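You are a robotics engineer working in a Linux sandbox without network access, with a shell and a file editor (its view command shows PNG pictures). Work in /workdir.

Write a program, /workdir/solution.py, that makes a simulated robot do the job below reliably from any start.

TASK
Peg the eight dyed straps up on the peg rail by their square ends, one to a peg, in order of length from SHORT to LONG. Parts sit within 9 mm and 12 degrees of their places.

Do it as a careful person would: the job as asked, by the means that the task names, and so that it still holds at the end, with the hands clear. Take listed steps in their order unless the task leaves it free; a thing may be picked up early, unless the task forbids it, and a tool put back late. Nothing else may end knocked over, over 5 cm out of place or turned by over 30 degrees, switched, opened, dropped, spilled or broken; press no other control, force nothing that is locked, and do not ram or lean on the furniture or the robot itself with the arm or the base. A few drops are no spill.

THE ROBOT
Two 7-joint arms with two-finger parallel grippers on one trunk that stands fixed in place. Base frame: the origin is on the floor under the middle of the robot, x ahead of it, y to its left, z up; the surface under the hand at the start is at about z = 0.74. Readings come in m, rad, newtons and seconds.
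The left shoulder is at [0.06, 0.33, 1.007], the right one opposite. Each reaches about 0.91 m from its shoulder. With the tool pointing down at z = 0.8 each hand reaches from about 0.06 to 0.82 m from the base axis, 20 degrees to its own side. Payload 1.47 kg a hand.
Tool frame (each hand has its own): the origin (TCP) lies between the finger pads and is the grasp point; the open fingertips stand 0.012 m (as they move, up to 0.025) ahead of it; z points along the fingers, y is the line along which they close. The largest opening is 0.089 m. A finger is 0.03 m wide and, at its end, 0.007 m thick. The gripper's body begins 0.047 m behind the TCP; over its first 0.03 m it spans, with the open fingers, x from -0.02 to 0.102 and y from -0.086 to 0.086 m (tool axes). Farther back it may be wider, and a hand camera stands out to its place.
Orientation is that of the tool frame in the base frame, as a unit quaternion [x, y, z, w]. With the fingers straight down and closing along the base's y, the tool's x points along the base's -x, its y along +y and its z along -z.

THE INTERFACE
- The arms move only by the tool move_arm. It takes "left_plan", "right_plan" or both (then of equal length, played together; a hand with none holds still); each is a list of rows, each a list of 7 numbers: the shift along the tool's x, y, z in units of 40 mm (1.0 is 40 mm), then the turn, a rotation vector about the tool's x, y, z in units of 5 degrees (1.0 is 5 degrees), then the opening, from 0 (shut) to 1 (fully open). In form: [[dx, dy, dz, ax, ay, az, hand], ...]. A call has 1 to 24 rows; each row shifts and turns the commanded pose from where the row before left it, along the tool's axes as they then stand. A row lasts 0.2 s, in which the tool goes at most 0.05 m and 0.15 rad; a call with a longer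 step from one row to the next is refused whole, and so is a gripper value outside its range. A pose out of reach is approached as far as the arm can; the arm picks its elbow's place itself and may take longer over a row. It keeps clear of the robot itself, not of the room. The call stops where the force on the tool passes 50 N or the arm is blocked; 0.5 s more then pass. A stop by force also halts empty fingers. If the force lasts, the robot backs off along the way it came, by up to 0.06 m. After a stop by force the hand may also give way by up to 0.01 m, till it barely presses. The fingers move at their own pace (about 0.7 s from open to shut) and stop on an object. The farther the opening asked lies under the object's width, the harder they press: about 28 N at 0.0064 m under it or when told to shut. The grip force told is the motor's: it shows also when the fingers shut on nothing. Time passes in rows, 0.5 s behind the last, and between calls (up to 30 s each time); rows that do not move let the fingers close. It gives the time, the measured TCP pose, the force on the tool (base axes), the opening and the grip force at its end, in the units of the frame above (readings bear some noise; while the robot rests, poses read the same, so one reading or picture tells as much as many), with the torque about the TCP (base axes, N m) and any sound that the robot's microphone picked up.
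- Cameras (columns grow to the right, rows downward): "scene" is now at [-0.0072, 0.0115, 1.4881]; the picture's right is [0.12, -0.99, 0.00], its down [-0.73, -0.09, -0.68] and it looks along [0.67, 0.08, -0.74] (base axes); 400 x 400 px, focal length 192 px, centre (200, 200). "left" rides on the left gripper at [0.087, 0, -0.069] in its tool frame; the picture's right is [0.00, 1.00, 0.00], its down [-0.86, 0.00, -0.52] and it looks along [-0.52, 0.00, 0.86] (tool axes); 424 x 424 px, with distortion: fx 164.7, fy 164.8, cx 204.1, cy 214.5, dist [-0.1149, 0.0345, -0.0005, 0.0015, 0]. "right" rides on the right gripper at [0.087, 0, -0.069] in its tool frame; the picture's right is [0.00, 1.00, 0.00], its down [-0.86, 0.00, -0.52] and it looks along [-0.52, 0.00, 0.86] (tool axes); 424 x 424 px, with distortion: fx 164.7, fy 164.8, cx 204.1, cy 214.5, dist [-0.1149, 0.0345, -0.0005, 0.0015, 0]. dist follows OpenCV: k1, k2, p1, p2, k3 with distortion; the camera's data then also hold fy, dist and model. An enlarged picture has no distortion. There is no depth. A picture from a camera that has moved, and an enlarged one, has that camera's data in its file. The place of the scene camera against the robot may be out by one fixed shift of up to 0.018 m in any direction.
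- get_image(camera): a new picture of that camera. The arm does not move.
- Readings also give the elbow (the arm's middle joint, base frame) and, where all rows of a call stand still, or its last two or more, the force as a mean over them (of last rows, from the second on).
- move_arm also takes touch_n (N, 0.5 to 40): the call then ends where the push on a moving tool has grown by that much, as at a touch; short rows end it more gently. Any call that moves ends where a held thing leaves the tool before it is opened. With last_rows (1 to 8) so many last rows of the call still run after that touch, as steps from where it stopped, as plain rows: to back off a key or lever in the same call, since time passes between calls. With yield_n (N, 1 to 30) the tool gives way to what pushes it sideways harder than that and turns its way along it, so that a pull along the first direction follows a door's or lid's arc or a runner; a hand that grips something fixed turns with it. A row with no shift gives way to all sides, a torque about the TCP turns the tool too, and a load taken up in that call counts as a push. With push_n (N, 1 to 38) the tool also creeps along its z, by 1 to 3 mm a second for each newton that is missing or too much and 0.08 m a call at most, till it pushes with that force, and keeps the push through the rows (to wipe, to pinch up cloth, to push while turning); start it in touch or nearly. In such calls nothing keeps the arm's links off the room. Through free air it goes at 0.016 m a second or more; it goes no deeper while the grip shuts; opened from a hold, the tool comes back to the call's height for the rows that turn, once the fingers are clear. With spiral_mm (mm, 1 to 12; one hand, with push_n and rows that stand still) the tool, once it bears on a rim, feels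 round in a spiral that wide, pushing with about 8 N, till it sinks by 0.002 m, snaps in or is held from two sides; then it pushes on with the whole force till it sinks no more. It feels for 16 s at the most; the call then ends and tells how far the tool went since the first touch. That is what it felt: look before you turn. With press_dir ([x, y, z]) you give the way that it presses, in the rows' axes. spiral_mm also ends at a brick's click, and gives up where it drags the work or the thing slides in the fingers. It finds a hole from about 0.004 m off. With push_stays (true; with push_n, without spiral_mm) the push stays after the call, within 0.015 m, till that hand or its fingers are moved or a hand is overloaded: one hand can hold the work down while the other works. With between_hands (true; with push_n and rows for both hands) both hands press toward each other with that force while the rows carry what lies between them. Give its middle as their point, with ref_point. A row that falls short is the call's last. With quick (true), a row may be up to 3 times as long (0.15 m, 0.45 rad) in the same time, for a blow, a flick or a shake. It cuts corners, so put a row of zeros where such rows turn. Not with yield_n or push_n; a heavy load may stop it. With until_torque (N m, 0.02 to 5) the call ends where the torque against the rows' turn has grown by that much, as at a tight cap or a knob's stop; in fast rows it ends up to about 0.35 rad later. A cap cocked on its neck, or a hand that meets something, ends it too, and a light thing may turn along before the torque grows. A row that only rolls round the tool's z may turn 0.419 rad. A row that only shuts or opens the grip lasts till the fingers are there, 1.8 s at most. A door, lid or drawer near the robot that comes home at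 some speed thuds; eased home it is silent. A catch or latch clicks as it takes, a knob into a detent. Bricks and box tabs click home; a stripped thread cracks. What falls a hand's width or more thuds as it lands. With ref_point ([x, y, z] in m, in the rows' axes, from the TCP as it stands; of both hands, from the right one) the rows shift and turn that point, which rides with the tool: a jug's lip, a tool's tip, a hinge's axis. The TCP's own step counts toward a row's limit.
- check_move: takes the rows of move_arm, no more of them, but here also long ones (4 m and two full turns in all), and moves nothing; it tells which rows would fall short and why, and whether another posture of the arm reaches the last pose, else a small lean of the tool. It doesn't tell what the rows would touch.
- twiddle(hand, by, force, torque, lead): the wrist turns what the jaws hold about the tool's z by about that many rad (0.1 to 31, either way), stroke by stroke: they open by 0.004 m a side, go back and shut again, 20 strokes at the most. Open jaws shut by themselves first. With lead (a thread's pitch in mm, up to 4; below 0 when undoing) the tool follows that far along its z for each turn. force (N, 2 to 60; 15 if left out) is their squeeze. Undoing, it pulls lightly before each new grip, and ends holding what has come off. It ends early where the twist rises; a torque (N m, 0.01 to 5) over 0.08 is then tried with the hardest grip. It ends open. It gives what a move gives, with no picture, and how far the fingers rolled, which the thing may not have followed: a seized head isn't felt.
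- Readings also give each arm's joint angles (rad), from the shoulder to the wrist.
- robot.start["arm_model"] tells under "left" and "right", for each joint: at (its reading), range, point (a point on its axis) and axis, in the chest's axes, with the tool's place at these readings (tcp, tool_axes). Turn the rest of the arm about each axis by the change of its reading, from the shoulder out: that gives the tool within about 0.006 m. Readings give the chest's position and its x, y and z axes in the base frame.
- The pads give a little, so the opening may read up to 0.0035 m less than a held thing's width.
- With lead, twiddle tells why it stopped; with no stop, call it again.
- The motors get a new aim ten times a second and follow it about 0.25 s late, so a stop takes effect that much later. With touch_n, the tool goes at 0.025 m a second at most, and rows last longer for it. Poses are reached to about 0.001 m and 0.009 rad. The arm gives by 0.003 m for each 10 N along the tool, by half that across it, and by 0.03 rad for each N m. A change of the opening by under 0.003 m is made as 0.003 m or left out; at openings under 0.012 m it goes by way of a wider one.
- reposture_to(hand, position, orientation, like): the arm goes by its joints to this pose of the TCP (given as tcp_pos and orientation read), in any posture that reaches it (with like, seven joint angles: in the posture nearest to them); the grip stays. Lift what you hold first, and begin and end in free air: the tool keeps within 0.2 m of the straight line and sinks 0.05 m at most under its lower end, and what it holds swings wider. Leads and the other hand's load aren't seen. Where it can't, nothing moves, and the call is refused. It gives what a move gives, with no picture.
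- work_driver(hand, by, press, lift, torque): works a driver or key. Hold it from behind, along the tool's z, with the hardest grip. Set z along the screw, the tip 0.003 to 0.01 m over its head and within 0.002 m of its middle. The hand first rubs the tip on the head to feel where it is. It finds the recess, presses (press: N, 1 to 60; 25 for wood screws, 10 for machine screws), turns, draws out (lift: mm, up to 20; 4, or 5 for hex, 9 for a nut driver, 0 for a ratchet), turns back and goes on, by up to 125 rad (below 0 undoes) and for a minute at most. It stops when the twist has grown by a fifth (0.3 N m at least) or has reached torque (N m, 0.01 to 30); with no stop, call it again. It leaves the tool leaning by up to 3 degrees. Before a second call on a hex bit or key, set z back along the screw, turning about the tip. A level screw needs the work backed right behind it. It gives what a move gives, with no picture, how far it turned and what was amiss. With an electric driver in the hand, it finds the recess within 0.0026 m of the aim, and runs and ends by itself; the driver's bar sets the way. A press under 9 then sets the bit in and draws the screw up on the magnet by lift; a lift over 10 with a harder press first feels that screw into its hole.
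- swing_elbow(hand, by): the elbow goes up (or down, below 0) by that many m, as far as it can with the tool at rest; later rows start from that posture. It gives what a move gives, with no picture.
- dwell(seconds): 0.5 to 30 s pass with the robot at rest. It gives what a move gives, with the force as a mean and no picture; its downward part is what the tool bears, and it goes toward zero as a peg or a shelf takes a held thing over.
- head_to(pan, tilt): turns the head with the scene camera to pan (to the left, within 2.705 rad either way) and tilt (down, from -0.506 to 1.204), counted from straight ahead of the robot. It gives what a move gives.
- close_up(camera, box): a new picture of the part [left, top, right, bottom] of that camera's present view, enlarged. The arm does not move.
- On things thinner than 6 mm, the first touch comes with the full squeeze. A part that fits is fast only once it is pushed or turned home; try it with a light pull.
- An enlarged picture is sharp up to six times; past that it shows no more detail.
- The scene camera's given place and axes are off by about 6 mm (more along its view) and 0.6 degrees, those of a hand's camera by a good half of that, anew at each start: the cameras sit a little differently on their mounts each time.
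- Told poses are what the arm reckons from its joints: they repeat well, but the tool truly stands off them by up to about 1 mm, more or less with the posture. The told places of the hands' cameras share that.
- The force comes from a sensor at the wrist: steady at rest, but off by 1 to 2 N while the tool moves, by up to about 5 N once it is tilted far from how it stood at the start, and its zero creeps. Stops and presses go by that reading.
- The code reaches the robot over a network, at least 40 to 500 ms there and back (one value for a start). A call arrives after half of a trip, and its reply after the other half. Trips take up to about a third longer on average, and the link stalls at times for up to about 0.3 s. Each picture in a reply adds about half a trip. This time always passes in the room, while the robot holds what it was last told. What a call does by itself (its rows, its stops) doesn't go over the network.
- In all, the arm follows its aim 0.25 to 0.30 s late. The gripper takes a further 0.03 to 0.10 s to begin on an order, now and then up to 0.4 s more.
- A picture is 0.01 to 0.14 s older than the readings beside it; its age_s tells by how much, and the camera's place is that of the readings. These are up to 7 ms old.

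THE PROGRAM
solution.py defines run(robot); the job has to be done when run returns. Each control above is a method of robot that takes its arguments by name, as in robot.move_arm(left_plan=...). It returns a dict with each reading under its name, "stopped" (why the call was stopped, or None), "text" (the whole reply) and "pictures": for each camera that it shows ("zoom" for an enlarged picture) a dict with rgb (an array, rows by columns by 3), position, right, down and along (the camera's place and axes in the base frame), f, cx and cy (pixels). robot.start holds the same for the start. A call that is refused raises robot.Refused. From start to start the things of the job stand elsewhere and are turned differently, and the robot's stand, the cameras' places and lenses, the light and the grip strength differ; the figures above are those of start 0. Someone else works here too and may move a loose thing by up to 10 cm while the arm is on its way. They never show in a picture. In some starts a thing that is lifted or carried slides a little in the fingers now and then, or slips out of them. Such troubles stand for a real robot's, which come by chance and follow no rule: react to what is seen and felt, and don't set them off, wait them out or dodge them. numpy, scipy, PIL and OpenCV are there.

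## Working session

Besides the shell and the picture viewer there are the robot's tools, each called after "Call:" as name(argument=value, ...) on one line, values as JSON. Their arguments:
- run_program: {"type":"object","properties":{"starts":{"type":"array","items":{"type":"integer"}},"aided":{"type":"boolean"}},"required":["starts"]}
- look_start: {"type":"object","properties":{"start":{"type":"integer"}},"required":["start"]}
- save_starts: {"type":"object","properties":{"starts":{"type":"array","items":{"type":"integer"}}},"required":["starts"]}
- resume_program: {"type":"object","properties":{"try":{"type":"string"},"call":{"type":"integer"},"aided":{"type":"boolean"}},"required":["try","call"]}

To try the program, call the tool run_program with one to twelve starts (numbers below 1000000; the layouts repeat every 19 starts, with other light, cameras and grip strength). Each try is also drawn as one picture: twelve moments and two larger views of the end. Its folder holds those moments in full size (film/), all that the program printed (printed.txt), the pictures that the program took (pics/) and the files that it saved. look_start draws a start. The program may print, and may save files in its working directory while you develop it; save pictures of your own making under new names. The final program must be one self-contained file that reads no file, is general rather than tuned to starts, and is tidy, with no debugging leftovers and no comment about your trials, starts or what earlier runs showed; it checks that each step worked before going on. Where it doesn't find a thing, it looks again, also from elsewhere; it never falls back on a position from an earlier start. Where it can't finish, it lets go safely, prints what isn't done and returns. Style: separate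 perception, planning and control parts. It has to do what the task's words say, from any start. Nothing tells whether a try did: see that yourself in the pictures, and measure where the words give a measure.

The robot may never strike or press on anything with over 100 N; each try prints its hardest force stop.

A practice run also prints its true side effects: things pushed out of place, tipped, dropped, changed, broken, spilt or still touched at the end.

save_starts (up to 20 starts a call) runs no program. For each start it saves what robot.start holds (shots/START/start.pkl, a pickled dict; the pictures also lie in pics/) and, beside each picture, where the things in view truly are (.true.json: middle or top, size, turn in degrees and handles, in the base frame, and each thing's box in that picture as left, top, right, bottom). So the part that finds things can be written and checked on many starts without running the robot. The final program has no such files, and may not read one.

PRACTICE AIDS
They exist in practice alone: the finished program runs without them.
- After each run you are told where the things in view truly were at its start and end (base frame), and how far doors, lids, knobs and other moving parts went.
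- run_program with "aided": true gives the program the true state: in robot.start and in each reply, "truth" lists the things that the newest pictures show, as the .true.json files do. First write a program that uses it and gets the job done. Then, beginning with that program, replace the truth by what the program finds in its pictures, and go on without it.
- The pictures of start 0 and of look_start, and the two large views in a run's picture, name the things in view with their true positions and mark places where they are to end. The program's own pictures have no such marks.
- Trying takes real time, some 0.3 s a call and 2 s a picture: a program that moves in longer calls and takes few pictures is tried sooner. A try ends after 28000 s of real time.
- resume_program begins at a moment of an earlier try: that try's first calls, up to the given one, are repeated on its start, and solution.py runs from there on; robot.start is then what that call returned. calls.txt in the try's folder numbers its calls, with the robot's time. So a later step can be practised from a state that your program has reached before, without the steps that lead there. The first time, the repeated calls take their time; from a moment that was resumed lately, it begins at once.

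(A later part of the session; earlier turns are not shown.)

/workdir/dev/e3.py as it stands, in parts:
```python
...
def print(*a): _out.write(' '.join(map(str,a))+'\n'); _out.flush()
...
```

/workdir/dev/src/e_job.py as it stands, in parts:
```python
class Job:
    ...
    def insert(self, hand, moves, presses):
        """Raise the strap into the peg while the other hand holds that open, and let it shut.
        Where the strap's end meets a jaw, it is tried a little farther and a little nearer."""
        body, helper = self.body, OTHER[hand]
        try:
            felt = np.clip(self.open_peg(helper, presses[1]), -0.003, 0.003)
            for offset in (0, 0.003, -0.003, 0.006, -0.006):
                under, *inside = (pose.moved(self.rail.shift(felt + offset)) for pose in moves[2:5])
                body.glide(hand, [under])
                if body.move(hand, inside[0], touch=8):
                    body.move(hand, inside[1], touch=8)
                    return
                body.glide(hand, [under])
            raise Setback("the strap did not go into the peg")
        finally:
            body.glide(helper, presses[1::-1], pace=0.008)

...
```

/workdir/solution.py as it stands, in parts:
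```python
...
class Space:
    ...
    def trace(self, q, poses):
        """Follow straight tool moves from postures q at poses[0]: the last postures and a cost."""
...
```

View /workdir/runs/025_start33/film.png

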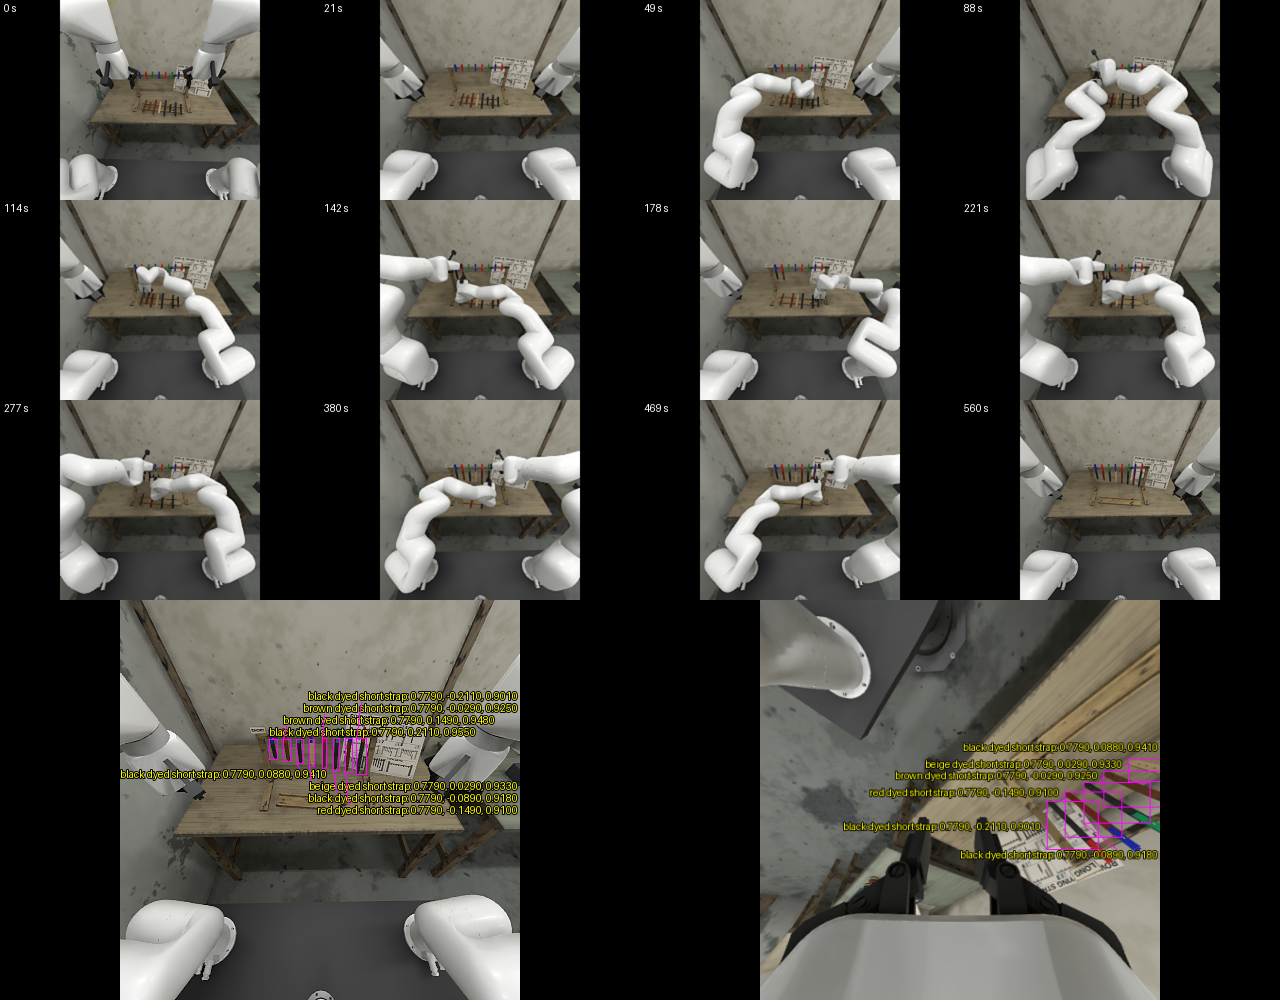

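```bash
cd /workdir; ls runs/025_start33; for s in 33 38; do grep -E 'SETBACK|REFUSED|STRAYED|SOUND|cpu|fit_rail|open_peg|mount' runs/025_start$s/trace.txt | cut -c1-150 | tr '\n' ';'; echo; done; awk '/===== peg_up _ 4/,/> peg_up/' runs/025_start38/trace.txt | cut -c1-190
```

```text
calls.txt
film
film.png
log.pkl
pics
printed.txt
solution.py
trace.txt
> fit_rail Rail([0.7827, 0.0103, 1.0273] 1.41) -> Rail([0.786, 0.0102, 1.0243] 1.45);> mount_correction [0.6834, 0.1275, 1.0793] 0.0360 -> [-0.0018, -0.0015, 0.0074];> mount_correction [0.6888, -0.1121, 1.0799] 0.0363 -> [0.0005, 0.0028, 0.0011];> fit_rail Rail([0.786, 0.0102, 1.0243] 1.45) -> Rail([0.7829, -0.0012, 1.0271] -0.44);> open_peg right [0.744, 0.201, 1.0697] -> -0.0039;> open_peg left [0.7437, 0.1571, 1.0697] -> -0.0045;> open_peg left [0.7432, 0.0971, 1.0697] -> -0.0037;> open_peg left [0.7427, 0.0371, 1.0697] -> -0.0039;> open_peg right [0.7421, -0.039, 1.0697] -> -0.0020;> open_peg right [0.7417, -0.099, 1.0697] -> -0.0015;> open_peg right [0.7412, -0.159, 1.0697] -> -0.0008;> open_peg left [0.7409, -0.2028, 1.0697] -> -0.0028;cpu 36.831163768;
> fit_rail Rail([0.7269, 0.0454, 1.0361] -0.28) -> Rail([0.7298, 0.046, 1.0329] 0.01);> mount_correction [0.6296, 0.1656, 1.0875] 0.0360 -> [0.0056, -0.0006, 0.0045];> mount_correction [0.6296, -0.0734, 1.088] 0.0360 -> [0.0016, -0.0006, -0.0014];> fit_rail Rail([0.7298, 0.046, 1.0329] 0.01) -> Rail([0.7289, 0.05, 1.0256] 0.13);> open_peg right [0.6879, 0.2518, 1.0682] -> 0.0017;> open_peg left [0.6881, 0.208, 1.0682] -> 0.0020;> open_peg left [0.6882, 0.148, 1.0682] -> 0.0019;> open_peg left [0.6883, 0.088, 1.0682] -> 0.0021;> open_peg right [0.6885, 0.0118, 1.0682] -> 0.0013;> open_peg right [0.6887, -0.0482, 1.0682] -> 0.0008;> open_peg right [0.6888, -0.1082, 1.0682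] -> 0.0011;> open_peg right [0.6889, -0.1682, 1.0682] -> 0.0007;cpu 36.393474656;
===== peg_up _ 4 0
t247.8 repo r [0.6316, -0.1173, 1.069] F [0.4, -0.1, 0.0] w 0.0356 dq 0.02 
t249.4 repo r [0.5197, -0.2469, 1.1121] F [0.5, 0.3, 0.0] w 0.0356 dq 0.01 
t251.0 repo r [0.4002, -0.2662, 1.1202] F [0.5, 0.1, 0.2] w 0.0356 dq 0.01 
t252.3 repo r [0.3201, -0.3038, 1.1495] F [0.4, 0.1, -0.4] w 0.0356 dq 0.04 
t253.6 move l [0.6381, 0.1031, 1.091] F [-3.4, -4.7, 1.6] w 0.036  
t255.5 repo l [0.6046, 0.0239, 0.93] F [-2.8, -3.2, 2.8] w 0.036 dq 0.01 
t257.3 repo l [0.5343, 0.0593, 0.8377] F [-1.8, -1.2, 2.6] w 0.036 dq 0.01 
t259.1 repo l [0.5896, 0.2071, 0.863] F [-0.7, -0.8, 1.1] w 0.036 dq 0.03 
t260.2 repo l [0.6085, 0.2325, 0.8426] F [-0.5, -0.4, 0.5] w 0.036 dq 0.04 
pic 32 peg_up left
> find_lying S([692.7, 222.3, 759.5] d[-0.991, 0.134, 0.0] L169.5) -> S([691.9, 224.3, 759.5] d[-0.991, 0.134, 0.0] L167.9)
t262.5 move l [0.6159, 0.2343, 0.7972] F [-0.6, 0.0, 0.3] w 0.036  
t264.1 move l [0.6164, 0.2343, 0.7729] F [-0.3, -0.2, 0.5] w 0.036  
t265.4 move l [0.6163, 0.2342, 0.7729] F [-0.3, -0.1, 0.3] w 0.0188  
pic 33 see_held left
> find_held [0.6163, 0.2342, 0.7729] S([691.9, 224.0, 759.5] d[-0.991, 0.134, 0.0] L167.9) -> S([691.9, 224.3, 761.4] d[-0.991, 0.134, -0.022] L167.9)
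> see_held left S([-76.3, 0.0, 13.1] d[1.0, 0.0, 0.004] L167.9) -> S([-76.3, 0.0, 13.1] d[1.0, 0.0, 0.004] L167.9)
t266.8 move l [0.6163, 0.2344, 0.7977] F [-0.5, -0.4, 0.3] w 0.0188  
t267.8 move l [0.5922, 0.2336, 0.7976] F [-0.5, -0.5, 0.5] w 0.0188  
t269.5 move l [0.5926, 0.2343, 0.8577] F [-0.1, 0.0, 0.3] w 0.0188  
t271.5 repo l [0.6152, 0.2052, 0.8584] F [-0.1, -0.3, -1.0] w 0.0188 dq 0.03 
t272.9 repo l [0.6102, 0.1654, 0.877] F [-0.5, -1.5, -1.5] w 0.0188 dq 0.05 
t274.3 repo l [0.6316, 0.1403, 0.8928] F [-1.4, -1.7, -1.8] w 0.0188 dq 0.04 
t275.6 repo l [0.6482, 0.0869, 0.9515] F [-2.2, -3.0, -1.4] w 0.0188 dq 0.03 
t276.8 repo l [0.6648, 0.0201, 0.9451] F [-3.1, -3.1, -1.0] w 0.0188 dq 0.02 
pic 34 see_held left
> find_held [0.6648, 0.0201, 0.9451] S([677.9, 20.1, 1021.4] d[0.004, -0.0, -1.0] L167.9) -> S([677.6, 19.8, 1022.0] d[0.013, 0.006, -1.0] L167.9)
> see_held left S([-76.3, 0.0, 13.1] d[1.0, 0.0, 0.004] L167.9) -> S([-76.3, 0.0, 13.1] d[1.0, 0.0, 0.004] L167.9)
t278.7 move r [0.3199, -0.3038, 1.1494] F [0.1, 0.2, -0.5] w 0.0  
t280.2 repo r [0.4848, -0.1927, 1.1183] F [0.1, 0.2, -0.6] w 0.0 dq 0.03 
t281.8 repo r [0.5879, -0.0737, 1.0782] F [0.3, 0.3, -0.7] w 0.0 dq 0.02 
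t283.5 repo r [0.6383, -0.0037, 1.0909] F [0.2, 0.1, -0.5] w 0.0 dq 0.02 
t284.7 move l [0.6795, 0.0194, 0.9092] F [-3.1, -3.2, -0.4] w 0.0188  
pic 35 see_held left
> find_held [0.6795, 0.0194, 0.9092] S([692.6, 19.4, 985.5] d[0.004, -0.0, -1.0] L167.9) -> S([692.8, 19.4, 985.7] d[0.012, 0.006, -1.0] L167.9)
> see_held left S([-76.3, 0.0, 13.1] d[1.0, 0.0, 0.004] L167.9) -> S([-76.3, 0.0, 13.1] d[1.0, 0.0, 0.004] L167.9)
t286.4 move l [0.7105, 0.0199, 0.9086] F [-3.1, -3.7, -0.9] w 0.0188  
t287.9 move r [0.6885, 0.012, 1.0681] F [0.0, 0.1, -0.4] w 0.0  
t289.9 move r [0.6985, 0.0128, 1.0681] F [-0.8, 0.2, -0.1] w 0.0  stopped in row 7 (right hand): the force on the tool changed by as much as was asked; the commanded pose now lies on the row
t291.2 move r [0.7094, 0.0127, 1.0697] F [-11.2, -3.1, 1.4] w 0.0  
> open_peg right [0.6885, 0.0118, 1.0682] -> 0.0013
t292.1 move l [0.7114, 0.0197, 0.9085] F [-3.0, -3.6, -1.0] w 0.0188  
t293.8 move l [0.7136, 0.0196, 0.9364] F [-3.0, -3.6, -0.7] w 0.0188  
t294.7 move l [0.7135, 0.0196, 0.9359] F [-3.3, -3.4, -0.7] w 0.0188  
t296.2 move r [0.6889, 0.0123, 1.0679] F [0.0, 0.5, 0.1] w 0.0  
t298.5 move r [0.6383, -0.0042, 1.0916] F [0.3, 0.2, -0.7] w 0.0  
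t300.4 move l [0.7144, 0.0194, 0.9355] F [-3.4, -3.0, 2.1] w 0.0188  
t301.3 move l [0.7141, 0.0195, 0.9354] F [-3.6, -3.1, -0.2] w 0.0188  
pic 36 see_held left
> find_held [0.7141, 0.0195, 0.9354] S([727.2, 19.5, 1011.7] d[0.004, -0.0, -1.0] L167.9) -> S([728.1, 19.6, 1012.3] d[0.008, 0.006, -1.0] L167.9)
> see_held left S([-76.3, 0.0, 13.1] d[1.0, 0.0, 0.004] L167.9) -> S([-76.3, 0.0, 13.1] d[1.0, 0.0, 0.004] L167.9)
t302.7 move l [0.7141, 0.0194, 0.9353] F [-3.0, -3.6, -0.9] w 0.0356  
t304.4 move l [0.6534, 0.0199, 0.9503] F [-3.3, -3.5, -0.5] w 0.0356  
pic 37 peg_up left
> hangs S([728.0, 20.0, 1012.1] d[0.0, 0.0, -1.0] L167.9) -> True
> peg_up 4 0 -> None
```

```bash
cd /workdir; sed -i 's/np.clip(self.open_peg(helper, presses\[1\]), -0.003, 0.003)/np.clip(self.open_peg(helper, presses[1]), -0.004, 0.004)/' dev/src/e_job.py; cat dev/src/[a-e]_*.py dev/log1.py > solution.py; mkdir -p dev/bak; cp -r dev/src dev/bak/v1; cat > dev/an.sh <<'E'
#!/bin/bash
for d in /workdir/runs/$1*; do echo "$(basename $d) hung $(grep -c '> peg_up' $d/trace.txt) felt $(grep '> open_peg' $d/trace.txt | awk '{printf "%.1f ",$NF*1000}') $(grep -E 'SETBACK|REFUSED|STRAYED|SOUND' $d/trace.txt | cut -c1-110 | tr '\n' ';')"; done
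E
chmod +x dev/an.sh; python3 -c "print([(s,s%19) for s in (1008,2034,3110,4508,5799,61234,72005,83107,94561,105000,216003,327777)])"
```

```text
[(1008, 1), (2034, 1), (3110, 13), (4508, 5), (5799, 4), (61234, 16), (72005, 14), (83107, 1), (94561, 17), (105000, 6), (216003, 11), (327777, 8)]
```

Call:
run_program(starts=[1008,2035,3110,4508,5799,61234,72006,83109,94561,105000,216003,327777])

```text
start 1008: the program ran to its end; ended at 486 s after 356 calls; force stops 0; side effects: none; picture: runs/026_start1008/film.png
truly, at the start (base frame, m): black dyed short strap middle [0.53, -0.182, 0.759], turned -79.0 degrees; brown dyed short strap middle [0.491, 0.023, 0.759], turned -79.0 degrees; black dyed short strap middle [0.55, -0.284, 0.759], turned -79.0 degrees; beige dyed short strap middle [0.511, -0.08, 0.759], turned -79.0 degrees; brown dyed short strap middle [0.481, 0.074, 0.759], turned -79.0 degrees; black dyed short strap middle [0.54, -0.233, 0.759], turned -79.0 degrees; red dyed short strap middle [0.501, -0.029, 0.759], turned -79.0 degrees; black dyed short strap middle [0.52, -0.131, 0.759], turned -79.0 degrees; sixth rail peg jaw middle [0.675, -0.19, 1.022], turned to -0.0 degrees (shut 0.0, open 27.0); first rail peg jaw middle [0.675, 0.11, 1.022], turned to -0.0 degrees (shut 0.0, open 27.0); seventh rail peg jaw middle [0.675, -0.25, 1.022], turned to -0.0 degrees (shut 0.0, open 27.0); second rail peg jaw middle [0.675, 0.05, 1.022], turned to -0.0 degrees (shut 0.0, open 27.0); fifth rail peg jaw middle [0.675, -0.13, 1.022], turned to -0.0 degrees (shut 0.0, open 27.0); eighth rail peg jaw middle [0.675, -0.31, 1.022], turned to -0.0 degrees (shut 0.0, open 27.0); third rail peg jaw middle [0.675, -0.01, 1.022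], turned to -0.0 degrees (shut 0.0, open 27.0); fourth rail peg jaw middle [0.675, -0.07, 1.022], turned to -0.0 degrees (shut 0.0, open 27.0)
truly, at the end (base frame, m): black dyed short strap middle [0.679, 0.11, 0.958], turned -90.0 degrees; brown dyed short strap middle [0.679, 0.051, 0.95], turned -90.0 degrees; black dyed short strap middle [0.679, -0.009, 0.942], turned -90.0 degrees; beige dyed short strap middle [0.679, -0.07, 0.931], turned -90.0 degrees; brown dyed short strap middle [0.679, -0.13, 0.923], turned -90.0 degrees; black dyed short strap middle [0.679, -0.19, 0.917], turned -90.0 degrees; red dyed short strap middle [0.679, -0.249, 0.909], turned -90.0 degrees; black dyed short strap middle [0.679, -0.309, 0.905], turned -90.0 degrees; eighth rail peg jaw middle [0.675, -0.31, 1.022], turned to 4.7 degrees (shut 0.0, open 27.0); seventh rail peg jaw middle [0.674, -0.25, 1.022], turned to 5.3 degrees (shut 0.0, open 27.0); sixth rail peg jaw middle [0.675, -0.19, 1.022], turned to 5.1 degrees (shut 0.0, open 27.0); fifth rail peg jaw middle [0.675, -0.13, 1.022], turned to 4.9 degrees (shut 0.0, open 27.0); first rail peg jaw middle [0.675, 0.11, 1.022], turned to 5.4 degrees (shut 0.0, open 27.0); fourth rail peg jaw middle [0.675, -0.07, 1.022], turned to 5.3 degrees (shut 0.0, open 27.0)
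truly, parts that move: sixth rail peg jaw turns from 0 (shut) to 27 (open) degrees: -0 at the start, -0 to 19.9 on the way, 5.1 at the end; first rail peg jaw turns from 0 (shut) to 27 (open) degrees: -0 at the start, -0 to 21.3 on the way, 5.4 at the end; seventh rail peg jaw turns from 0 (shut) to 27 (open) degrees: -0 at the start, -0 to 21.4 on the way, 5.3 at the end; second rail peg jaw turns from 0 (shut) to 27 (open) degrees: -0 at the start, -0 to 21.1 on the way, 5.4 at the end; fifth rail peg jaw turns from 0 (shut) to 27 (open) degrees: -0 at the start, -0 to 19.2 on the way, 4.9 at the end; eighth rail peg jaw turns from 0 (shut) to 27 (open) degrees: -0 at the start, -0 to 14.6 on the way, 4.7 at the end; third rail peg jaw turns from 0 (shut) to 27 (open) degrees: -0 at the start, -0 to 19.2 on the way, 5.1 at the end; fourth rail peg jaw turns from 0 (shut) to 27 (open) degrees: -0 at the start, -0 to 19.7 on the way, 5.3 at the end
All straps hang in their pegs, from SHORT to LONG.

start 2035: the program ran to its end; ended at 475 s after 354 calls; force stops 0; side effects: none; picture: runs/026_start2035/film.png
truly, at the start (base frame, m): black dyed short strap middle [0.556, -0.02, 0.759], turned -103.0 degrees; brown dyed short strap middle [0.601, 0.183, 0.759], turned -103.0 degrees; black dyed short strap middle [0.533, -0.121, 0.759], turned -103.0 degrees; beige dyed short strap middle [0.579, 0.082, 0.759], turned -103.0 degrees; brown dyed short strap middle [0.613, 0.234, 0.759], turned -103.0 degrees; black dyed short strap middle [0.545, -0.07, 0.759], turned -103.0 degrees; red dyed short strap middle [0.59, 0.133, 0.759], turned -103.0 degrees; black dyed short strap middle [0.567, 0.031, 0.759], turned -103.0 degrees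; second rail peg jaw middle [0.725, 0.2, 1.022], turned to -0.0 degrees (shut 0.0, open 27.0); third rail peg jaw middle [0.725, 0.14, 1.022], turned to -0.0 degrees (shut 0.0, open 27.0); first rail peg jaw middle [0.725, 0.26, 1.022], turned to -0.0 degrees (shut 0.0, open 27.0); fourth rail peg jaw middle [0.725, 0.08, 1.022], turned to -0.0 degrees (shut 0.0, open 27.0)
truly, at the end (base frame, m): black dyed short strap middle [0.729, 0.259, 0.955], turned -90.0 degrees; brown dyed short strap middle [0.729, 0.199, 0.949], turned -90.0 degrees; black dyed short strap middle [0.729, 0.14, 0.943], turned -90.0 degrees; beige dyed short strap middle [0.729, 0.079, 0.934], turned -90.0 degrees; brown dyed short strap middle [0.729, 0.019, 0.925], turned -90.0 degrees; black dyed short strap middle [0.729, -0.041, 0.919], turned -90.0 degrees; red dyed short strap middle [0.729, -0.101, 0.912], turned -90.0 degrees; black dyed short strap middle [0.729, -0.161, 0.904], turned -90.0 degrees; first rail peg jaw middle [0.725, 0.26, 1.023], turned to 6.5 degrees (shut 0.0, open 27.0); second rail peg jaw middle [0.725, 0.2, 1.022], turned to 5.0 degrees (shut 0.0, open 27.0); eighth rail peg jaw middle [0.725, -0.16, 1.022], turned to 5.4 degrees (shut 0.0, open 27.0)
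truly, parts that move: second rail peg jaw turns from 0 (shut) to 27 (open) degrees: -0 at the start, -0 to 19.3 on the way, 5 at the end; third rail peg jaw turns from 0 (shut) to 27 (open) degrees: -0 at the start, -0 to 21.2 on the way, 5.3 at the end; first rail peg jaw turns from 0 (shut) to 27 (open) degrees: -0 at the start, -0 to 17 on the way, 6.5 at the end; fourth rail peg jaw turns from 0 (shut) to 27 (open) degrees: -0 at the start, -0 to 17.7 on the way, 4.9 at the end; eighth rail peg jaw turns from 0 (shut) to 27 (open) degrees: -0 at the start, -0 to 22 on the way, 5.4 at the end; fifth rail peg jaw turns from 0 (shut) to 27 (open) degrees: -0 at the start, -0 to 20.5 on the way, 5.4 at the end; sixth rail peg jaw turns from 0 (shut) to 27 (open) degrees: -0 at the start, -0 to 18.2 on the way, 5.1 at the end; seventh rail peg jaw turns from 0 (shut) to 27 (open) degrees: -0 at the start, -0 to 17.5 on the way, 4.8 at the end
All straps hang in their pegs, from SHORT to LONG.

start 3110: the program ran to its end; ended at 109 s after 44 calls; force stops 0; side effects: none; picture: runs/026_start3110/film.png
truly, at the start (base frame, m): black dyed short strap middle [0.622, -0.02, 0.759], turned -92.0 degrees; brown dyed short strap middle [0.628, 0.188, 0.759], turned -92.0 degrees; black dyed short strap middle [0.619, -0.124, 0.759], turned -92.0 degrees; beige dyed short strap middle [0.625, 0.084, 0.759], turned -92.0 degrees; brown dyed short strap middle [0.63, 0.24, 0.759], turned -92.0 degrees; black dyed short strap middle [0.62, -0.072, 0.759], turned -92.0 degrees; red dyed short strap middle [0.626, 0.136, 0.759], turned -92.0 degrees; black dyed short strap middle [0.623, 0.032, 0.759], turned -92.0 degrees; third rail peg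 jaw middle [0.725, 0.14, 1.022], turned to -0.0 degrees (shut 0.0, open 27.0); second rail peg jaw middle [0.725, 0.2, 1.022], turned to -0.0 degrees (shut 0.0, open 27.0); fourth rail peg jaw middle [0.725, 0.08, 1.022], turned to -0.0 degrees (shut 0.0, open 27.0); seventh rail peg jaw middle [0.725, -0.1, 1.022], turned to -0.0 degrees (shut 0.0, open 27.0); eighth rail peg jaw middle [0.725, -0.16, 1.022], turned to -0.0 degrees (shut 0.0, open 27.0); first rail peg jaw middle [0.725, 0.26, 1.022], turned to -0.0 degrees (shut 0.0, open 27.0); sixth rail peg jaw middle [0.725, -0.04, 1.022], turned to -0.0 degrees (shut 0.0, open 27.0); fifth rail peg jaw middle [0.725, 0.02, 1.022], turned to -0.0 degrees (shut 0.0, open 27.0)
truly, at the end (base frame, m): black dyed short strap middle [0.622, -0.02, 0.759], turned -92.0 degrees; brown dyed short strap middle [0.628, 0.188, 0.759], turned -92.0 degrees; black dyed short strap middle [0.619, -0.124, 0.759], turned -92.0 degrees; beige dyed short strap middle [0.625, 0.084, 0.759], turned -92.0 degrees; brown dyed short strap middle [0.63, 0.24, 0.759], turned -92.0 degrees; black dyed short strap middle [0.62, -0.072, 0.759], turned -92.0 degrees; red dyed short strap middle [0.626, 0.136, 0.759], turned -92.0 degrees; black dyed short strap middle [0.623, 0.032, 0.759], turned -92.0 degrees; first rail peg jaw middle [0.725, 0.26, 1.022], turned to -0.0 degrees (shut 0.0, open 27.0); second rail peg jaw middle [0.725, 0.2, 1.022], turned to -0.0 degrees (shut 0.0, open 27.0); eighth rail peg jaw middle [0.725, -0.16, 1.022], turned to -0.0 degrees (shut 0.0, open 27.0)
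truly, parts that move: third rail peg jaw turns from 0 (shut) to 27 (open) degrees: -0 at the start, -0 to -0 on the way, -0 at the end; second rail peg jaw turns from 0 (shut) to 27 (open) degrees: -0 at the start, -0 to -0 on the way, -0 at the end; fourth rail peg jaw turns from 0 (shut) to 27 (open) degrees: -0 at the start, -0 to -0 on the way, -0 at the end; seventh rail peg jaw turns from 0 (shut) to 27 (open) degrees: -0 at the start, -0 to -0 on the way, -0 at the end; eighth rail peg jaw turns from 0 (shut) to 27 (open) degrees: -0 at the start, -0 to -0 on the way, -0 at the end; first rail peg jaw turns from 0 (shut) to 27 (open) degrees: -0 at the start, -0 to -0 on the way, -0 at the end; sixth rail peg jaw turns from 0 (shut) to 27 (open) degrees: -0 at the start, -0 to -0 on the way, -0 at the end; fifth rail peg jaw turns from 0 (shut) to 27 (open) degrees: -0 at the start, -0 to -0 on the way, -0 at the end
Not done: no strap hangs in pegs [1, 2, 3, 4, 5, 6, 7, 8], counted from the left.

start 4508: the program ran to its end; ended at 481 s after 350 calls; force stops 0; side effects: none; picture: runs/026_start4508/film.png
truly, at the start (base frame, m): black dyed short strap middle [0.606, -0.037, 0.759], turned -90.0 degrees; brown dyed short strap middle [0.607, 0.171, 0.759], turned -90.0 degrees; black dyed short strap middle [0.605, -0.141, 0.759], turned -90.0 degrees; beige dyed short strap middle [0.606, 0.067, 0.759], turned -90.0 degrees; brown dyed short strap middle [0.607, 0.223, 0.759], turned -90.0 degrees; black dyed short strap middle [0.605, -0.089, 0.759], turned -90.0 degrees; red dyed short strap middle [0.607, 0.119, 0.759], turned -90.0 degrees; black dyed short strap middle [0.606, 0.015, 0.759], turned -90.0 degrees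; second rail peg jaw middle [0.725, 0.2, 1.022], turned to -0.0 degrees (shut 0.0, open 27.0); third rail peg jaw middle [0.725, 0.14, 1.022], turned to -0.0 degrees (shut 0.0, open 27.0); eighth rail peg jaw middle [0.725, -0.16, 1.022], turned to -0.0 degrees (shut 0.0, open 27.0); seventh rail peg jaw middle [0.725, -0.1, 1.022], turned to -0.0 degrees (shut 0.0, open 27.0); first rail peg jaw middle [0.725, 0.26, 1.022], turned to -0.0 degrees (shut 0.0, open 27.0); fourth rail peg jaw middle [0.725, 0.08, 1.022], turned to -0.0 degrees (shut 0.0, open 27.0); sixth rail peg jaw middle [0.725, -0.04, 1.022], turned to -0.0 degrees (shut 0.0, open 27.0); fifth rail peg jaw middle [0.725, 0.02, 1.022], turned to -0.0 degrees (shut 0.0, open 27.0)
truly, at the end (base frame, m): black dyed short strap middle [0.729, 0.259, 0.958], turned -90.0 degrees; brown dyed short strap middle [0.729, 0.2, 0.949], turned -90.0 degrees; black dyed short strap middle [0.729, 0.139, 0.941], turned -90.0 degrees; beige dyed short strap middle [0.729, 0.08, 0.933], turned -90.0 degrees; brown dyed short strap middle [0.729, 0.02, 0.929], turned -90.0 degrees; black dyed short strap middle [0.729, -0.04, 0.92], turned -90.0 degrees; red dyed short strap middle [0.729, -0.1, 0.914], turned -90.0 degrees; black dyed short strap middle [0.729, -0.16, 0.905], turned -90.0 degrees; first rail peg jaw middle [0.725, 0.26, 1.022], turned to 5.4 degrees (shut 0.0, open 27.0); second rail peg jaw middle [0.725, 0.2, 1.022], turned to 4.8 degrees (shut 0.0, open 27.0); eighth rail peg jaw middle [0.725, -0.16, 1.022], turned to 5.1 degrees (shut 0.0, open 27.0)
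truly, parts that move: second rail peg jaw turns from 0 (shut) to 27 (open) degrees: -0 at the start, -0 to 17.6 on the way, 4.8 at the end; third rail peg jaw turns from 0 (shut) to 27 (open) degrees: -0 at the start, -0 to 17.6 on the way, 4.8 at the end; eighth rail peg jaw turns from 0 (shut) to 27 (open) degrees: -0 at the start, -0 to 20.1 on the way, 5.1 at the end; seventh rail peg jaw turns from 0 (shut) to 27 (open) degrees: -0 at the start, -0 to 17.7 on the way, 4.8 at the end; first rail peg jaw turns from 0 (shut) to 27 (open) degrees: -0 at the start, -0 to 20.1 on the way, 5.4 at the end; fourth rail peg jaw turns from 0 (shut) to 27 (open) degrees: -0 at the start, -0 to 19.7 on the way, 5 at the end; sixth rail peg jaw turns from 0 (shut) to 27 (open) degrees: -0 at the start, -0 to 17.3 on the way, 4.8 at the end; fifth rail peg jaw turns from 0 (shut) to 27 (open) degrees: -0 at the start, -0 to 18.2 on the way, 5.1 at the end
All straps hang in their pegs, from SHORT to LONG.

start 5799: the program ran to its end; ended at 519 s after 350 calls; force stops 0; side effects: none; picture: runs/026_start5799/film.png
truly, at the start (base frame, m): black dyed short strap middle [0.515, -0.124, 0.759], turned -88.0 degrees; brown dyed short strap middle [0.508, 0.084, 0.759], turned -88.0 degrees; black dyed short strap middle [0.518, -0.227, 0.759], turned -88.0 degrees; beige dyed short strap middle [0.511, -0.02, 0.759], turned -88.0 degrees; brown dyed short strap middle [0.506, 0.136, 0.759], turned -88.0 degrees; black dyed short strap middle [0.516, -0.176, 0.759], turned -88.0 degrees; red dyed short strap middle [0.509, 0.032, 0.759], turned -88.0 degrees; black dyed short strap middle [0.513, -0.072, 0.759], turned -88.0 degrees; second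 rail peg jaw middle [0.575, 0.1, 1.022], turned to -0.0 degrees (shut 0.0, open 27.0); third rail peg jaw middle [0.575, 0.04, 1.022], turned to -0.0 degrees (shut 0.0, open 27.0); first rail peg jaw middle [0.575, 0.16, 1.022], turned to -0.0 degrees (shut 0.0, open 27.0); fourth rail peg jaw middle [0.575, -0.02, 1.022], turned to -0.0 degrees (shut 0.0, open 27.0); fifth rail peg jaw middle [0.575, -0.08, 1.022], turned to -0.0 degrees (shut 0.0, open 27.0); sixth rail peg jaw middle [0.575, -0.14, 1.022], turned to -0.0 degrees (shut 0.0, open 27.0); seventh rail peg jaw middle [0.575, -0.2, 1.022], turned to -0.0 degrees (shut 0.0, open 27.0); eighth rail peg jaw middle [0.575, -0.26, 1.022], turned to -0.0 degrees (shut 0.0, open 27.0)
truly, at the end (base frame, m): black dyed short strap middle [0.579, 0.158, 0.956], turned -90.0 degrees; brown dyed short strap middle [0.579, 0.098, 0.947], turned -90.0 degrees; black dyed short strap middle [0.579, 0.037, 0.94], turned -90.0 degrees; beige dyed short strap middle [0.579, -0.019, 0.934], turned -90.0 degrees; brown dyed short strap middle [0.579, -0.083, 0.924], turned -90.0 degrees; black dyed short strap middle [0.579, -0.14, 0.921], turned -90.0 degrees; red dyed short strap middle [0.579, -0.2, 0.912], turned -90.0 degrees; black dyed short strap middle [0.579, -0.26, 0.904], turned -90.0 degrees; eighth rail peg jaw middle [0.574, -0.26, 1.022], turned to 5.1 degrees (shut 0.0, open 27.0); seventh rail peg jaw middle [0.575, -0.2, 1.022], turned to 5.2 degrees (shut 0.0, open 27.0); first rail peg jaw middle [0.575, 0.16, 1.023], turned to 6.5 degrees (shut 0.0, open 27.0); sixth rail peg jaw middle [0.575, -0.14, 1.022], turned to 5.4 degrees (shut 0.0, open 27.0); second rail peg jaw middle [0.575, 0.1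, 1.022], turned to 5.3 degrees (shut 0.0, open 27.0); fifth rail peg jaw middle [0.575, -0.08, 1.022], turned to 5.4 degrees (shut 0.0, open 27.0); third rail peg jaw middle [0.575, 0.04, 1.022], turned to 5.0 degrees (shut 0.0, open 27.0); fourth rail peg jaw middle [0.575, -0.02, 1.022], turned to 5.4 degrees (shut 0.0, open 27.0)
truly, parts that move: second rail peg jaw turns from 0 (shut) to 27 (open) degrees: -0 at the start, -0 to 21.7 on the way, 5.3 at the end; third rail peg jaw turns from 0 (shut) to 27 (open) degrees: -0 at the start, -0 to 19.6 on the way, 5 at the end; first rail peg jaw turns from 0 (shut) to 27 (open) degrees: -0 at the start, -0 to 20.5 on the way, 6.5 at the end; fourth rail peg jaw turns from 0 (shut) to 27 (open) degrees: -0 at the start, -0 to 21.6 on the way, 5.4 at the end; fifth rail peg jaw turns from 0 (shut) to 27 (open) degrees: -0 at the start, -0 to 18.9 on the way, 5.4 at the end; sixth rail peg jaw turns from 0 (shut) to 27 (open) degrees: -0 at the start, -0 to 22.2 on the way, 5.4 at the end; seventh rail peg jaw turns from 0 (shut) to 27 (open) degrees: -0 at the start, -0 to 20.3 on the way, 5.2 at the end; eighth rail peg jaw turns from 0 (shut) to 27 (open) degrees: -0 at the start, -0 to 20.9 on the way, 5.1 at the end
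All straps hang in their pegs, from SHORT to LONG.

start 61234: the program ran to its end; ended at 509 s after 362 calls; force stops 0; side effects: none; picture: runs/026_start61234/film.png
truly, at the start (base frame, m): black dyed short strap middle [0.482, -0.072, 0.759], turned -89.0 degrees; brown dyed short strap middle [0.478, 0.136, 0.759], turned -89.0 degrees; black dyed short strap middle [0.484, -0.176, 0.759], turned -89.0 degrees; beige dyed short strap middle [0.48, 0.032, 0.759], turned -89.0 degrees; brown dyed short strap middle [0.477, 0.188, 0.759], turned -89.0 degrees; black dyed short strap middle [0.483, -0.124, 0.759], turned -89.0 degrees; red dyed short strap middle [0.479, 0.084, 0.759], turned -89.0 degrees; black dyed short strap middle [0.481, -0.02, 0.759], turned -89.0 degrees; seventh rail peg jaw middle [0.625, -0.15, 1.022], turned to -0.0 degrees (shut 0.0, open 27.0); sixth rail peg jaw middle [0.625, -0.09, 1.022], turned to -0.0 degrees (shut 0.0, open 27.0); eighth rail peg jaw middle [0.625, -0.21, 1.022], turned to -0.0 degrees (shut 0.0, open 27.0); fifth rail peg jaw middle [0.625, -0.03, 1.022], turned to -0.0 degrees (shut 0.0, open 27.0); second rail peg jaw middle [0.625, 0.15, 1.022], turned to -0.0 degrees (shut 0.0, open 27.0); third rail peg jaw middle [0.625, 0.09, 1.022], turned to -0.0 degrees (shut 0.0, open 27.0); first rail peg jaw middle [0.625, 0.21, 1.022], turned to -0.0 degrees (shut 0.0, open 27.0); fourth rail peg jaw middle [0.625, 0.03, 1.022], turned to -0.0 degrees (shut 0.0, open 27.0)
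truly, at the end (base frame, m): black dyed short strap middle [0.629, 0.208, 0.957], turned -90.0 degrees; brown dyed short strap middle [0.629, 0.149, 0.95], turned -90.0 degrees; black dyed short strap middle [0.629, 0.089, 0.94], turned -90.0 degrees; beige dyed short strap middle [0.629, 0.029, 0.934], turned -90.0 degrees; brown dyed short strap middle [0.629, -0.031, 0.926], turned -90.0 degrees; black dyed short strap middle [0.629, -0.091, 0.92], turned -90.0 degrees; red dyed short strap middle [0.629, -0.15, 0.912], turned -90.0 degrees; black dyed short strap middle [0.629, -0.21, 0.905], turned -90.0 degrees; first rail peg jaw middle [0.625, 0.21, 1.022], turned to 5.1 degrees (shut 0.0, open 27.0); eighth rail peg jaw middle [0.625, -0.21, 1.022], turned to 5.1 degrees (shut 0.0, open 27.0); second rail peg jaw middle [0.625, 0.15, 1.022], turned to 4.9 degrees (shut 0.0, open 27.0); seventh rail peg jaw middle [0.625, -0.15, 1.022], turned to 4.9 degrees (shut 0.0, open 27.0); third rail peg jaw middle [0.625, 0.09, 1.022], turned to 4.8 degrees (shut 0.0, open 27.0); sixth rail peg jaw middle [0.625, -0.09, 1.022], turned to 5.3 degrees (shut 0.0, open 27.0); fourth rail peg jaw middle [0.625, 0.03, 1.022], turned to 4.9 degrees (shut 0.0, open 27.0); fifth rail peg jaw middle [0.625, -0.03, 1.022], turned to 4.7 degrees (shut 0.0, open 27.0)
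truly, parts that move: seventh rail peg jaw turns from 0 (shut) to 27 (open) degrees: -0 at the start, -0 to 19.2 on the way, 4.9 at the end; sixth rail peg jaw turns from 0 (shut) to 27 (open) degrees: -0 at the start, -0 to 20.7 on the way, 5.3 at the end; eighth rail peg jaw turns from 0 (shut) to 27 (open) degrees: -0 at the start, -0 to 20.5 on the way, 5.1 at the end; fifth rail peg jaw turns from 0 (shut) to 27 (open) degrees: -0 at the start, -0 to 15.8 on the way, 4.7 at the end; second rail peg jaw turns from 0 (shut) to 27 (open) degrees: -0 at the start, -0 to 19 on the way, 4.9 at the end; third rail peg jaw turns from 0 (shut) to 27 (open) degrees: -0 at the start, -0 to 17.4 on the way, 4.8 at the end; first rail peg jaw turns from 0 (shut) to 27 (open) degrees: -0 at the start, -0 to 20.3 on the way, 5.1 at the end; fourth rail peg jaw turns from 0 (shut) to 27 (open) degrees: -0 at the start, -0 to 17.4 on the way, 4.9 at the end
All straps hang in their pegs, from SHORT to LONG.

start 72006: the program ran to its end; ended at 531 s after 361 calls; force stops 0; side effects: none; picture: runs/026_start72006/film.png
truly, at the start (base frame, m): black dyed short strap middle [0.559, -0.026, 0.759], turned -99.0 degrees; brown dyed short strap middle [0.593, 0.179, 0.759], turned -99.0 degrees; black dyed short strap middle [0.542, -0.129, 0.759], turned -99.0 degrees; beige dyed short strap middle [0.576, 0.077, 0.759], turned -99.0 degrees; brown dyed short strap middle [0.602, 0.23, 0.759], turned -99.0 degrees; black dyed short strap middle [0.551, -0.077, 0.759], turned -99.0 degrees; red dyed short strap middle [0.585, 0.128, 0.759], turned -99.0 degrees; black dyed short strap middle [0.568, 0.025, 0.759], turned -99.0 degrees; seventh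 rail peg jaw middle [0.775, -0.1, 1.022], turned to -0.0 degrees (shut 0.0, open 27.0); eighth rail peg jaw middle [0.775, -0.16, 1.022], turned to -0.0 degrees (shut 0.0, open 27.0); sixth rail peg jaw middle [0.775, -0.04, 1.022], turned to -0.0 degrees (shut 0.0, open 27.0); fifth rail peg jaw middle [0.775, 0.02, 1.022], turned to -0.0 degrees (shut 0.0, open 27.0)
truly, at the end (base frame, m): black dyed short strap middle [0.779, 0.26, 0.958], turned -90.0 degrees; brown dyed short strap middle [0.779, 0.199, 0.951], turned -90.0 degrees; black dyed short strap middle [0.779, 0.141, 0.941], turned -90.0 degrees; beige dyed short strap middle [0.779, 0.081, 0.934], turned -90.0 degrees; brown dyed short strap middle [0.779, 0.019, 0.927], turned -90.0 degrees; black dyed short strap middle [0.779, -0.04, 0.92], turned -90.0 degrees; red dyed short strap middle [0.779, -0.101, 0.913], turned -90.0 degrees; black dyed short strap middle [0.779, -0.16, 0.908], turned -90.0 degrees
truly, parts that move: seventh rail peg jaw turns from 0 (shut) to 27 (open) degrees: -0 at the start, -0 to 21 on the way, 5.3 at the end; eighth rail peg jaw turns from 0 (shut) to 27 (open) degrees: -0 at the start, -0 to 20.1 on the way, 5.2 at the end; sixth rail peg jaw turns from 0 (shut) to 27 (open) degrees: -0 at the start, -0 to 19.4 on the way, 6.5 at the end; fifth rail peg jaw turns from 0 (shut) to 27 (open) degrees: -0 at the start, -0 to 18.7 on the way, 5.1 at the end; first rail peg jaw turns from 0 (shut) to 27 (open) degrees: -0 at the start, -0 to 13.7 on the way, 5 at the end; second rail peg jaw turns from 0 (shut) to 27 (open) degrees: -0 at the start, -0 to 17.8 on the way, 5 at the end; third rail peg jaw turns from 0 (shut) to 27 (open) degrees: -0 at the start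, -0 to 21.8 on the way, 6.5 at the end; fourth rail peg jaw turns from 0 (shut) to 27 (open) degrees: -0 at the start, -0 to 18.5 on the way, 5 at the end
All straps hang in their pegs, from SHORT to LONG.

start 83109: the program ran to its end; ended at 443 s after 347 calls; force stops 0; side effects: none; picture: runs/026_start83109/film.png
truly, at the start (base frame, m): black dyed short strap middle [0.629, -0.064, 0.759], turned -88.0 degrees; brown dyed short strap middle [0.621, 0.144, 0.759], turned -88.0 degrees; black dyed short strap middle [0.634, -0.168, 0.759], turned -88.0 degrees; beige dyed short strap middle [0.625, 0.04, 0.759], turned -88.0 degrees; brown dyed short strap middle [0.619, 0.196, 0.759], turned -88.0 degrees; black dyed short strap middle [0.631, -0.116, 0.759], turned -88.0 degrees; red dyed short strap middle [0.623, 0.092, 0.759], turned -88.0 degrees; black dyed short strap middle [0.627, -0.012, 0.759], turned -88.0 degrees; second rail peg jaw middle [0.675, 0.15, 1.022], turned to -0.0 degrees (shut 0.0, open 27.0); first rail peg jaw middle [0.675, 0.21, 1.022], turned to -0.0 degrees (shut 0.0, open 27.0); third rail peg jaw middle [0.675, 0.09, 1.022], turned to -0.0 degrees (shut 0.0, open 27.0); fourth rail peg jaw middle [0.675, 0.03, 1.022], turned to -0.0 degrees (shut 0.0, open 27.0); seventh rail peg jaw middle [0.675, -0.15, 1.022], turned to -0.0 degrees (shut 0.0, open 27.0); eighth rail peg jaw middle [0.675, -0.21, 1.022], turned to -0.0 degrees (shut 0.0, open 27.0); sixth rail peg jaw middle [0.675, -0.09, 1.022], turned to -0.0 degrees (shut 0.0, open 27.0); fifth rail peg jaw middle [0.675, -0.03, 1.022], turned to -0.0 degrees (shut 0.0, open 27.0)
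truly, at the end (base frame, m): black dyed short strap middle [0.679, 0.209, 0.956], turned -90.0 degrees; brown dyed short strap middle [0.679, 0.149, 0.948], turned -90.0 degrees; black dyed short strap middle [0.679, 0.089, 0.941], turned -90.0 degrees; beige dyed short strap middle [0.679, 0.029, 0.934], turned -90.0 degrees; brown dyed short strap middle [0.679, -0.031, 0.927], turned -90.0 degrees; black dyed short strap middle [0.679, -0.089, 0.919], turned -90.0 degrees; red dyed short strap middle [0.679, -0.15, 0.915], turned -90.0 degrees; black dyed short strap middle [0.679, -0.209, 0.907], turned -90.0 degrees; first rail peg jaw middle [0.675, 0.21, 1.022], turned to 5.3 degrees (shut 0.0, open 27.0); eighth rail peg jaw middle [0.675, -0.21, 1.022], turned to 4.9 degrees (shut 0.0, open 27.0); second rail peg jaw middle [0.675, 0.15, 1.022], turned to 5.4 degrees (shut 0.0, open 27.0); seventh rail peg jaw middle [0.675, -0.15, 1.022], turned to 5.0 degrees (shut 0.0, open 27.0); third rail peg jaw middle [0.675, 0.09, 1.022], turned to 5.4 degrees (shut 0.0, open 27.0); sixth rail peg jaw middle [0.675, -0.09, 1.022], turned to 5.1 degrees (shut 0.0, open 27.0)
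truly, parts that move: second rail peg jaw turns from 0 (shut) to 27 (open) degrees: -0 at the start, -0 to 22 on the way, 5.4 at the end; first rail peg jaw turns from 0 (shut) to 27 (open) degrees: -0 at the start, -0 to 20.7 on the way, 5.3 at the end; third rail peg jaw turns from 0 (shut) to 27 (open) degrees: -0 at the start, -0 to 20.9 on the way, 5.4 at the end; fourth rail peg jaw turns from 0 (shut) to 27 (open) degrees: -0 at the start, -0 to 17.8 on the way, 5 at the end; seventh rail peg jaw turns from 0 (shut) to 27 (open) degrees: -0 at the start, -0 to 18.7 on the way, 5 at the end; eighth rail peg jaw turns from 0 (shut) to 27 (open) degrees: -0 at the start, -0 to 18.6 on the way, 4.9 at the end; sixth rail peg jaw turns from 0 (shut) to 27 (open) degrees: -0 at the start, -0 to 19.6 on the way, 5.1 at the end; fifth rail peg jaw turns from 0 (shut) to 27 (open) degrees: -0 at the start, -0 to 16.4 on the way, 4.8 at the end
All straps hang in their pegs, from SHORT to LONG.

start 94561: the program ran to its end; ended at 542 s after 350 calls; force stops 0; side effects: none; picture: runs/026_start94561/film.png
truly, at the start (base frame, m): black dyed short strap middle [0.597, -0.08, 0.759], turned -74.0 degrees; brown dyed short strap middle [0.54, 0.12, 0.759], turned -74.0 degrees; black dyed short strap middle [0.626, -0.18, 0.759], turned -74.0 degrees; beige dyed short strap middle [0.568, 0.02, 0.759], turned -74.0 degrees; brown dyed short strap middle [0.526, 0.17, 0.759], turned -74.0 degrees; black dyed short strap middle [0.611, -0.13, 0.759], turned -74.0 degrees; red dyed short strap middle [0.554, 0.07, 0.759], turned -74.0 degrees; black dyed short strap middle [0.583, -0.03, 0.759], turned -74.0 degrees; second rail peg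 jaw middle [0.675, 0.15, 1.022], turned to -0.0 degrees (shut 0.0, open 27.0); third rail peg jaw middle [0.675, 0.09, 1.022], turned to -0.0 degrees (shut 0.0, open 27.0); first rail peg jaw middle [0.675, 0.21, 1.022], turned to -0.0 degrees (shut 0.0, open 27.0); fourth rail peg jaw middle [0.675, 0.03, 1.022], turned to -0.0 degrees (shut 0.0, open 27.0); eighth rail peg jaw middle [0.675, -0.21, 1.022], turned to -0.0 degrees (shut 0.0, open 27.0); seventh rail peg jaw middle [0.675, -0.15, 1.022], turned to -0.0 degrees (shut 0.0, open 27.0); fifth rail peg jaw middle [0.675, -0.03, 1.022], turned to -0.0 degrees (shut 0.0, open 27.0); sixth rail peg jaw middle [0.675, -0.09, 1.022], turned to -0.0 degrees (shut 0.0, open 27.0)
truly, at the end (base frame, m): black dyed short strap middle [0.679, 0.21, 0.957], turned -90.0 degrees; brown dyed short strap middle [0.679, 0.149, 0.95], turned -90.0 degrees; black dyed short strap middle [0.679, 0.089, 0.941], turned -90.0 degrees; beige dyed short strap middle [0.679, 0.029, 0.935], turned -90.0 degrees; brown dyed short strap middle [0.679, -0.031, 0.927], turned -90.0 degrees; black dyed short strap middle [0.679, -0.091, 0.922], turned -90.0 degrees; red dyed short strap middle [0.679, -0.151, 0.912], turned -90.0 degrees; black dyed short strap middle [0.679, -0.212, 0.907], turned -90.0 degrees; eighth rail peg jaw middle [0.675, -0.21, 1.022], turned to 5.1 degrees (shut 0.0, open 27.0); first rail peg jaw middle [0.675, 0.21, 1.022], turned to 4.7 degrees (shut 0.0, open 27.0); seventh rail peg jaw middle [0.675, -0.15, 1.022], turned to 5.0 degrees (shut 0.0, open 27.0); second rail peg jaw middle [0.675, 0.15, 1.022], turned to 5.0 degrees (shut 0.0, open 27.0); sixth rail peg jaw middle [0.675, -0.09, 1.022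], turned to 4.8 degrees (shut 0.0, open 27.0); third rail peg jaw middle [0.675, 0.09, 1.022], turned to 4.8 degrees (shut 0.0, open 27.0)
truly, parts that move: second rail peg jaw turns from 0 (shut) to 27 (open) degrees: -0 at the start, -0 to 18.7 on the way, 5 at the end; third rail peg jaw turns from 0 (shut) to 27 (open) degrees: -0 at the start, -0 to 17.3 on the way, 4.8 at the end; first rail peg jaw turns from 0 (shut) to 27 (open) degrees: -0 at the start, -0 to 17.8 on the way, 4.7 at the end; fourth rail peg jaw turns from 0 (shut) to 27 (open) degrees: -0 at the start, -0 to 20.3 on the way, 5.3 at the end; eighth rail peg jaw turns from 0 (shut) to 27 (open) degrees: -0 at the start, -0 to 20.4 on the way, 5.1 at the end; seventh rail peg jaw turns from 0 (shut) to 27 (open) degrees: -0 at the start, -0 to 18.7 on the way, 5 at the end; fifth rail peg jaw turns from 0 (shut) to 27 (open) degrees: -0 at the start, -0 to 14.5 on the way, 4.7 at the end; sixth rail peg jaw turns from 0 (shut) to 27 (open) degrees: -0 at the start, -0 to 17.9 on the way, 4.8 at the end
All straps hang in their pegs, from SHORT to LONG.

start 105000: the program ran to its end; ended at 508 s after 353 calls; force stops 0; side effects: none; picture: runs/026_start105000/film.png
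truly, at the start (base frame, m): black dyed short strap middle [0.431, -0.03, 0.759], turned -101.0 degrees; brown dyed short strap middle [0.471, 0.174, 0.759], turned -101.0 degrees; black dyed short strap middle [0.41, -0.132, 0.759], turned -101.0 degrees; beige dyed short strap middle [0.451, 0.072, 0.759], turned -101.0 degrees; brown dyed short strap middle [0.481, 0.225, 0.759], turned -101.0 degrees; black dyed short strap middle [0.42, -0.081, 0.759], turned -101.0 degrees; red dyed short strap middle [0.461, 0.123, 0.759], turned -101.0 degrees; black dyed short strap middle [0.441, 0.021, 0.759], turned -101.0 degrees; seventh rail peg jaw middle [0.625, -0.1, 1.022], turned to -0.0 degrees (shut 0.0, open 27.0); eighth rail peg jaw middle [0.625, -0.16, 1.022], turned to -0.0 degrees (shut 0.0, open 27.0); sixth rail peg jaw middle [0.625, -0.04, 1.022], turned to -0.0 degrees (shut 0.0, open 27.0); fifth rail peg jaw middle [0.625, 0.02, 1.022], turned to -0.0 degrees (shut 0.0, open 27.0); second rail peg jaw middle [0.625, 0.2, 1.022], turned to -0.0 degrees (shut 0.0, open 27.0); first rail peg jaw middle [0.625, 0.26, 1.022], turned to -0.0 degrees (shut 0.0, open 27.0); third rail peg jaw middle [0.625, 0.14, 1.022], turned to -0.0 degrees (shut 0.0, open 27.0); fourth rail peg jaw middle [0.625, 0.08, 1.022], turned to -0.0 degrees (shut 0.0, open 27.0)
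truly, at the end (base frame, m): black dyed short strap middle [0.629, 0.26, 0.957], turned -90.0 degrees; brown dyed short strap middle [0.629, 0.2, 0.95], turned -90.0 degrees; black dyed short strap middle [0.629, 0.14, 0.944], turned -90.0 degrees; beige dyed short strap middle [0.629, 0.08, 0.934], turned -90.0 degrees; brown dyed short strap middle [0.629, 0.02, 0.927], turned -90.0 degrees; black dyed short strap middle [0.629, -0.039, 0.919], turned -90.0 degrees; red dyed short strap middle [0.629, -0.099, 0.912], turned -90.0 degrees; black dyed short strap middle [0.629, -0.159, 0.905], turned -90.0 degrees; first rail peg jaw middle [0.625, 0.26, 1.022], turned to 5.2 degrees (shut 0.0, open 27.0); second rail peg jaw middle [0.625, 0.2, 1.022], turned to 4.7 degrees (shut 0.0, open 27.0); eighth rail peg jaw middle [0.625, -0.16, 1.022], turned to 5.2 degrees (shut 0.0, open 27.0); third rail peg jaw middle [0.625, 0.14, 1.022], turned to 4.7 degrees (shut 0.0, open 27.0); seventh rail peg jaw middle [0.625, -0.1, 1.022], turned to 5.3 degrees (shut 0.0, open 27.0); fourth rail peg jaw middle [0.625, 0.08, 1.022], turned to 4.9 degrees (shut 0.0, open 27.0); sixth rail peg jaw middle [0.625, -0.04, 1.022], turned to 5.0 degrees (shut 0.0, open 27.0); fifth rail peg jaw middle [0.625, 0.02, 1.022], turned to 5.4 degrees (shut 0.0, open 27.0)
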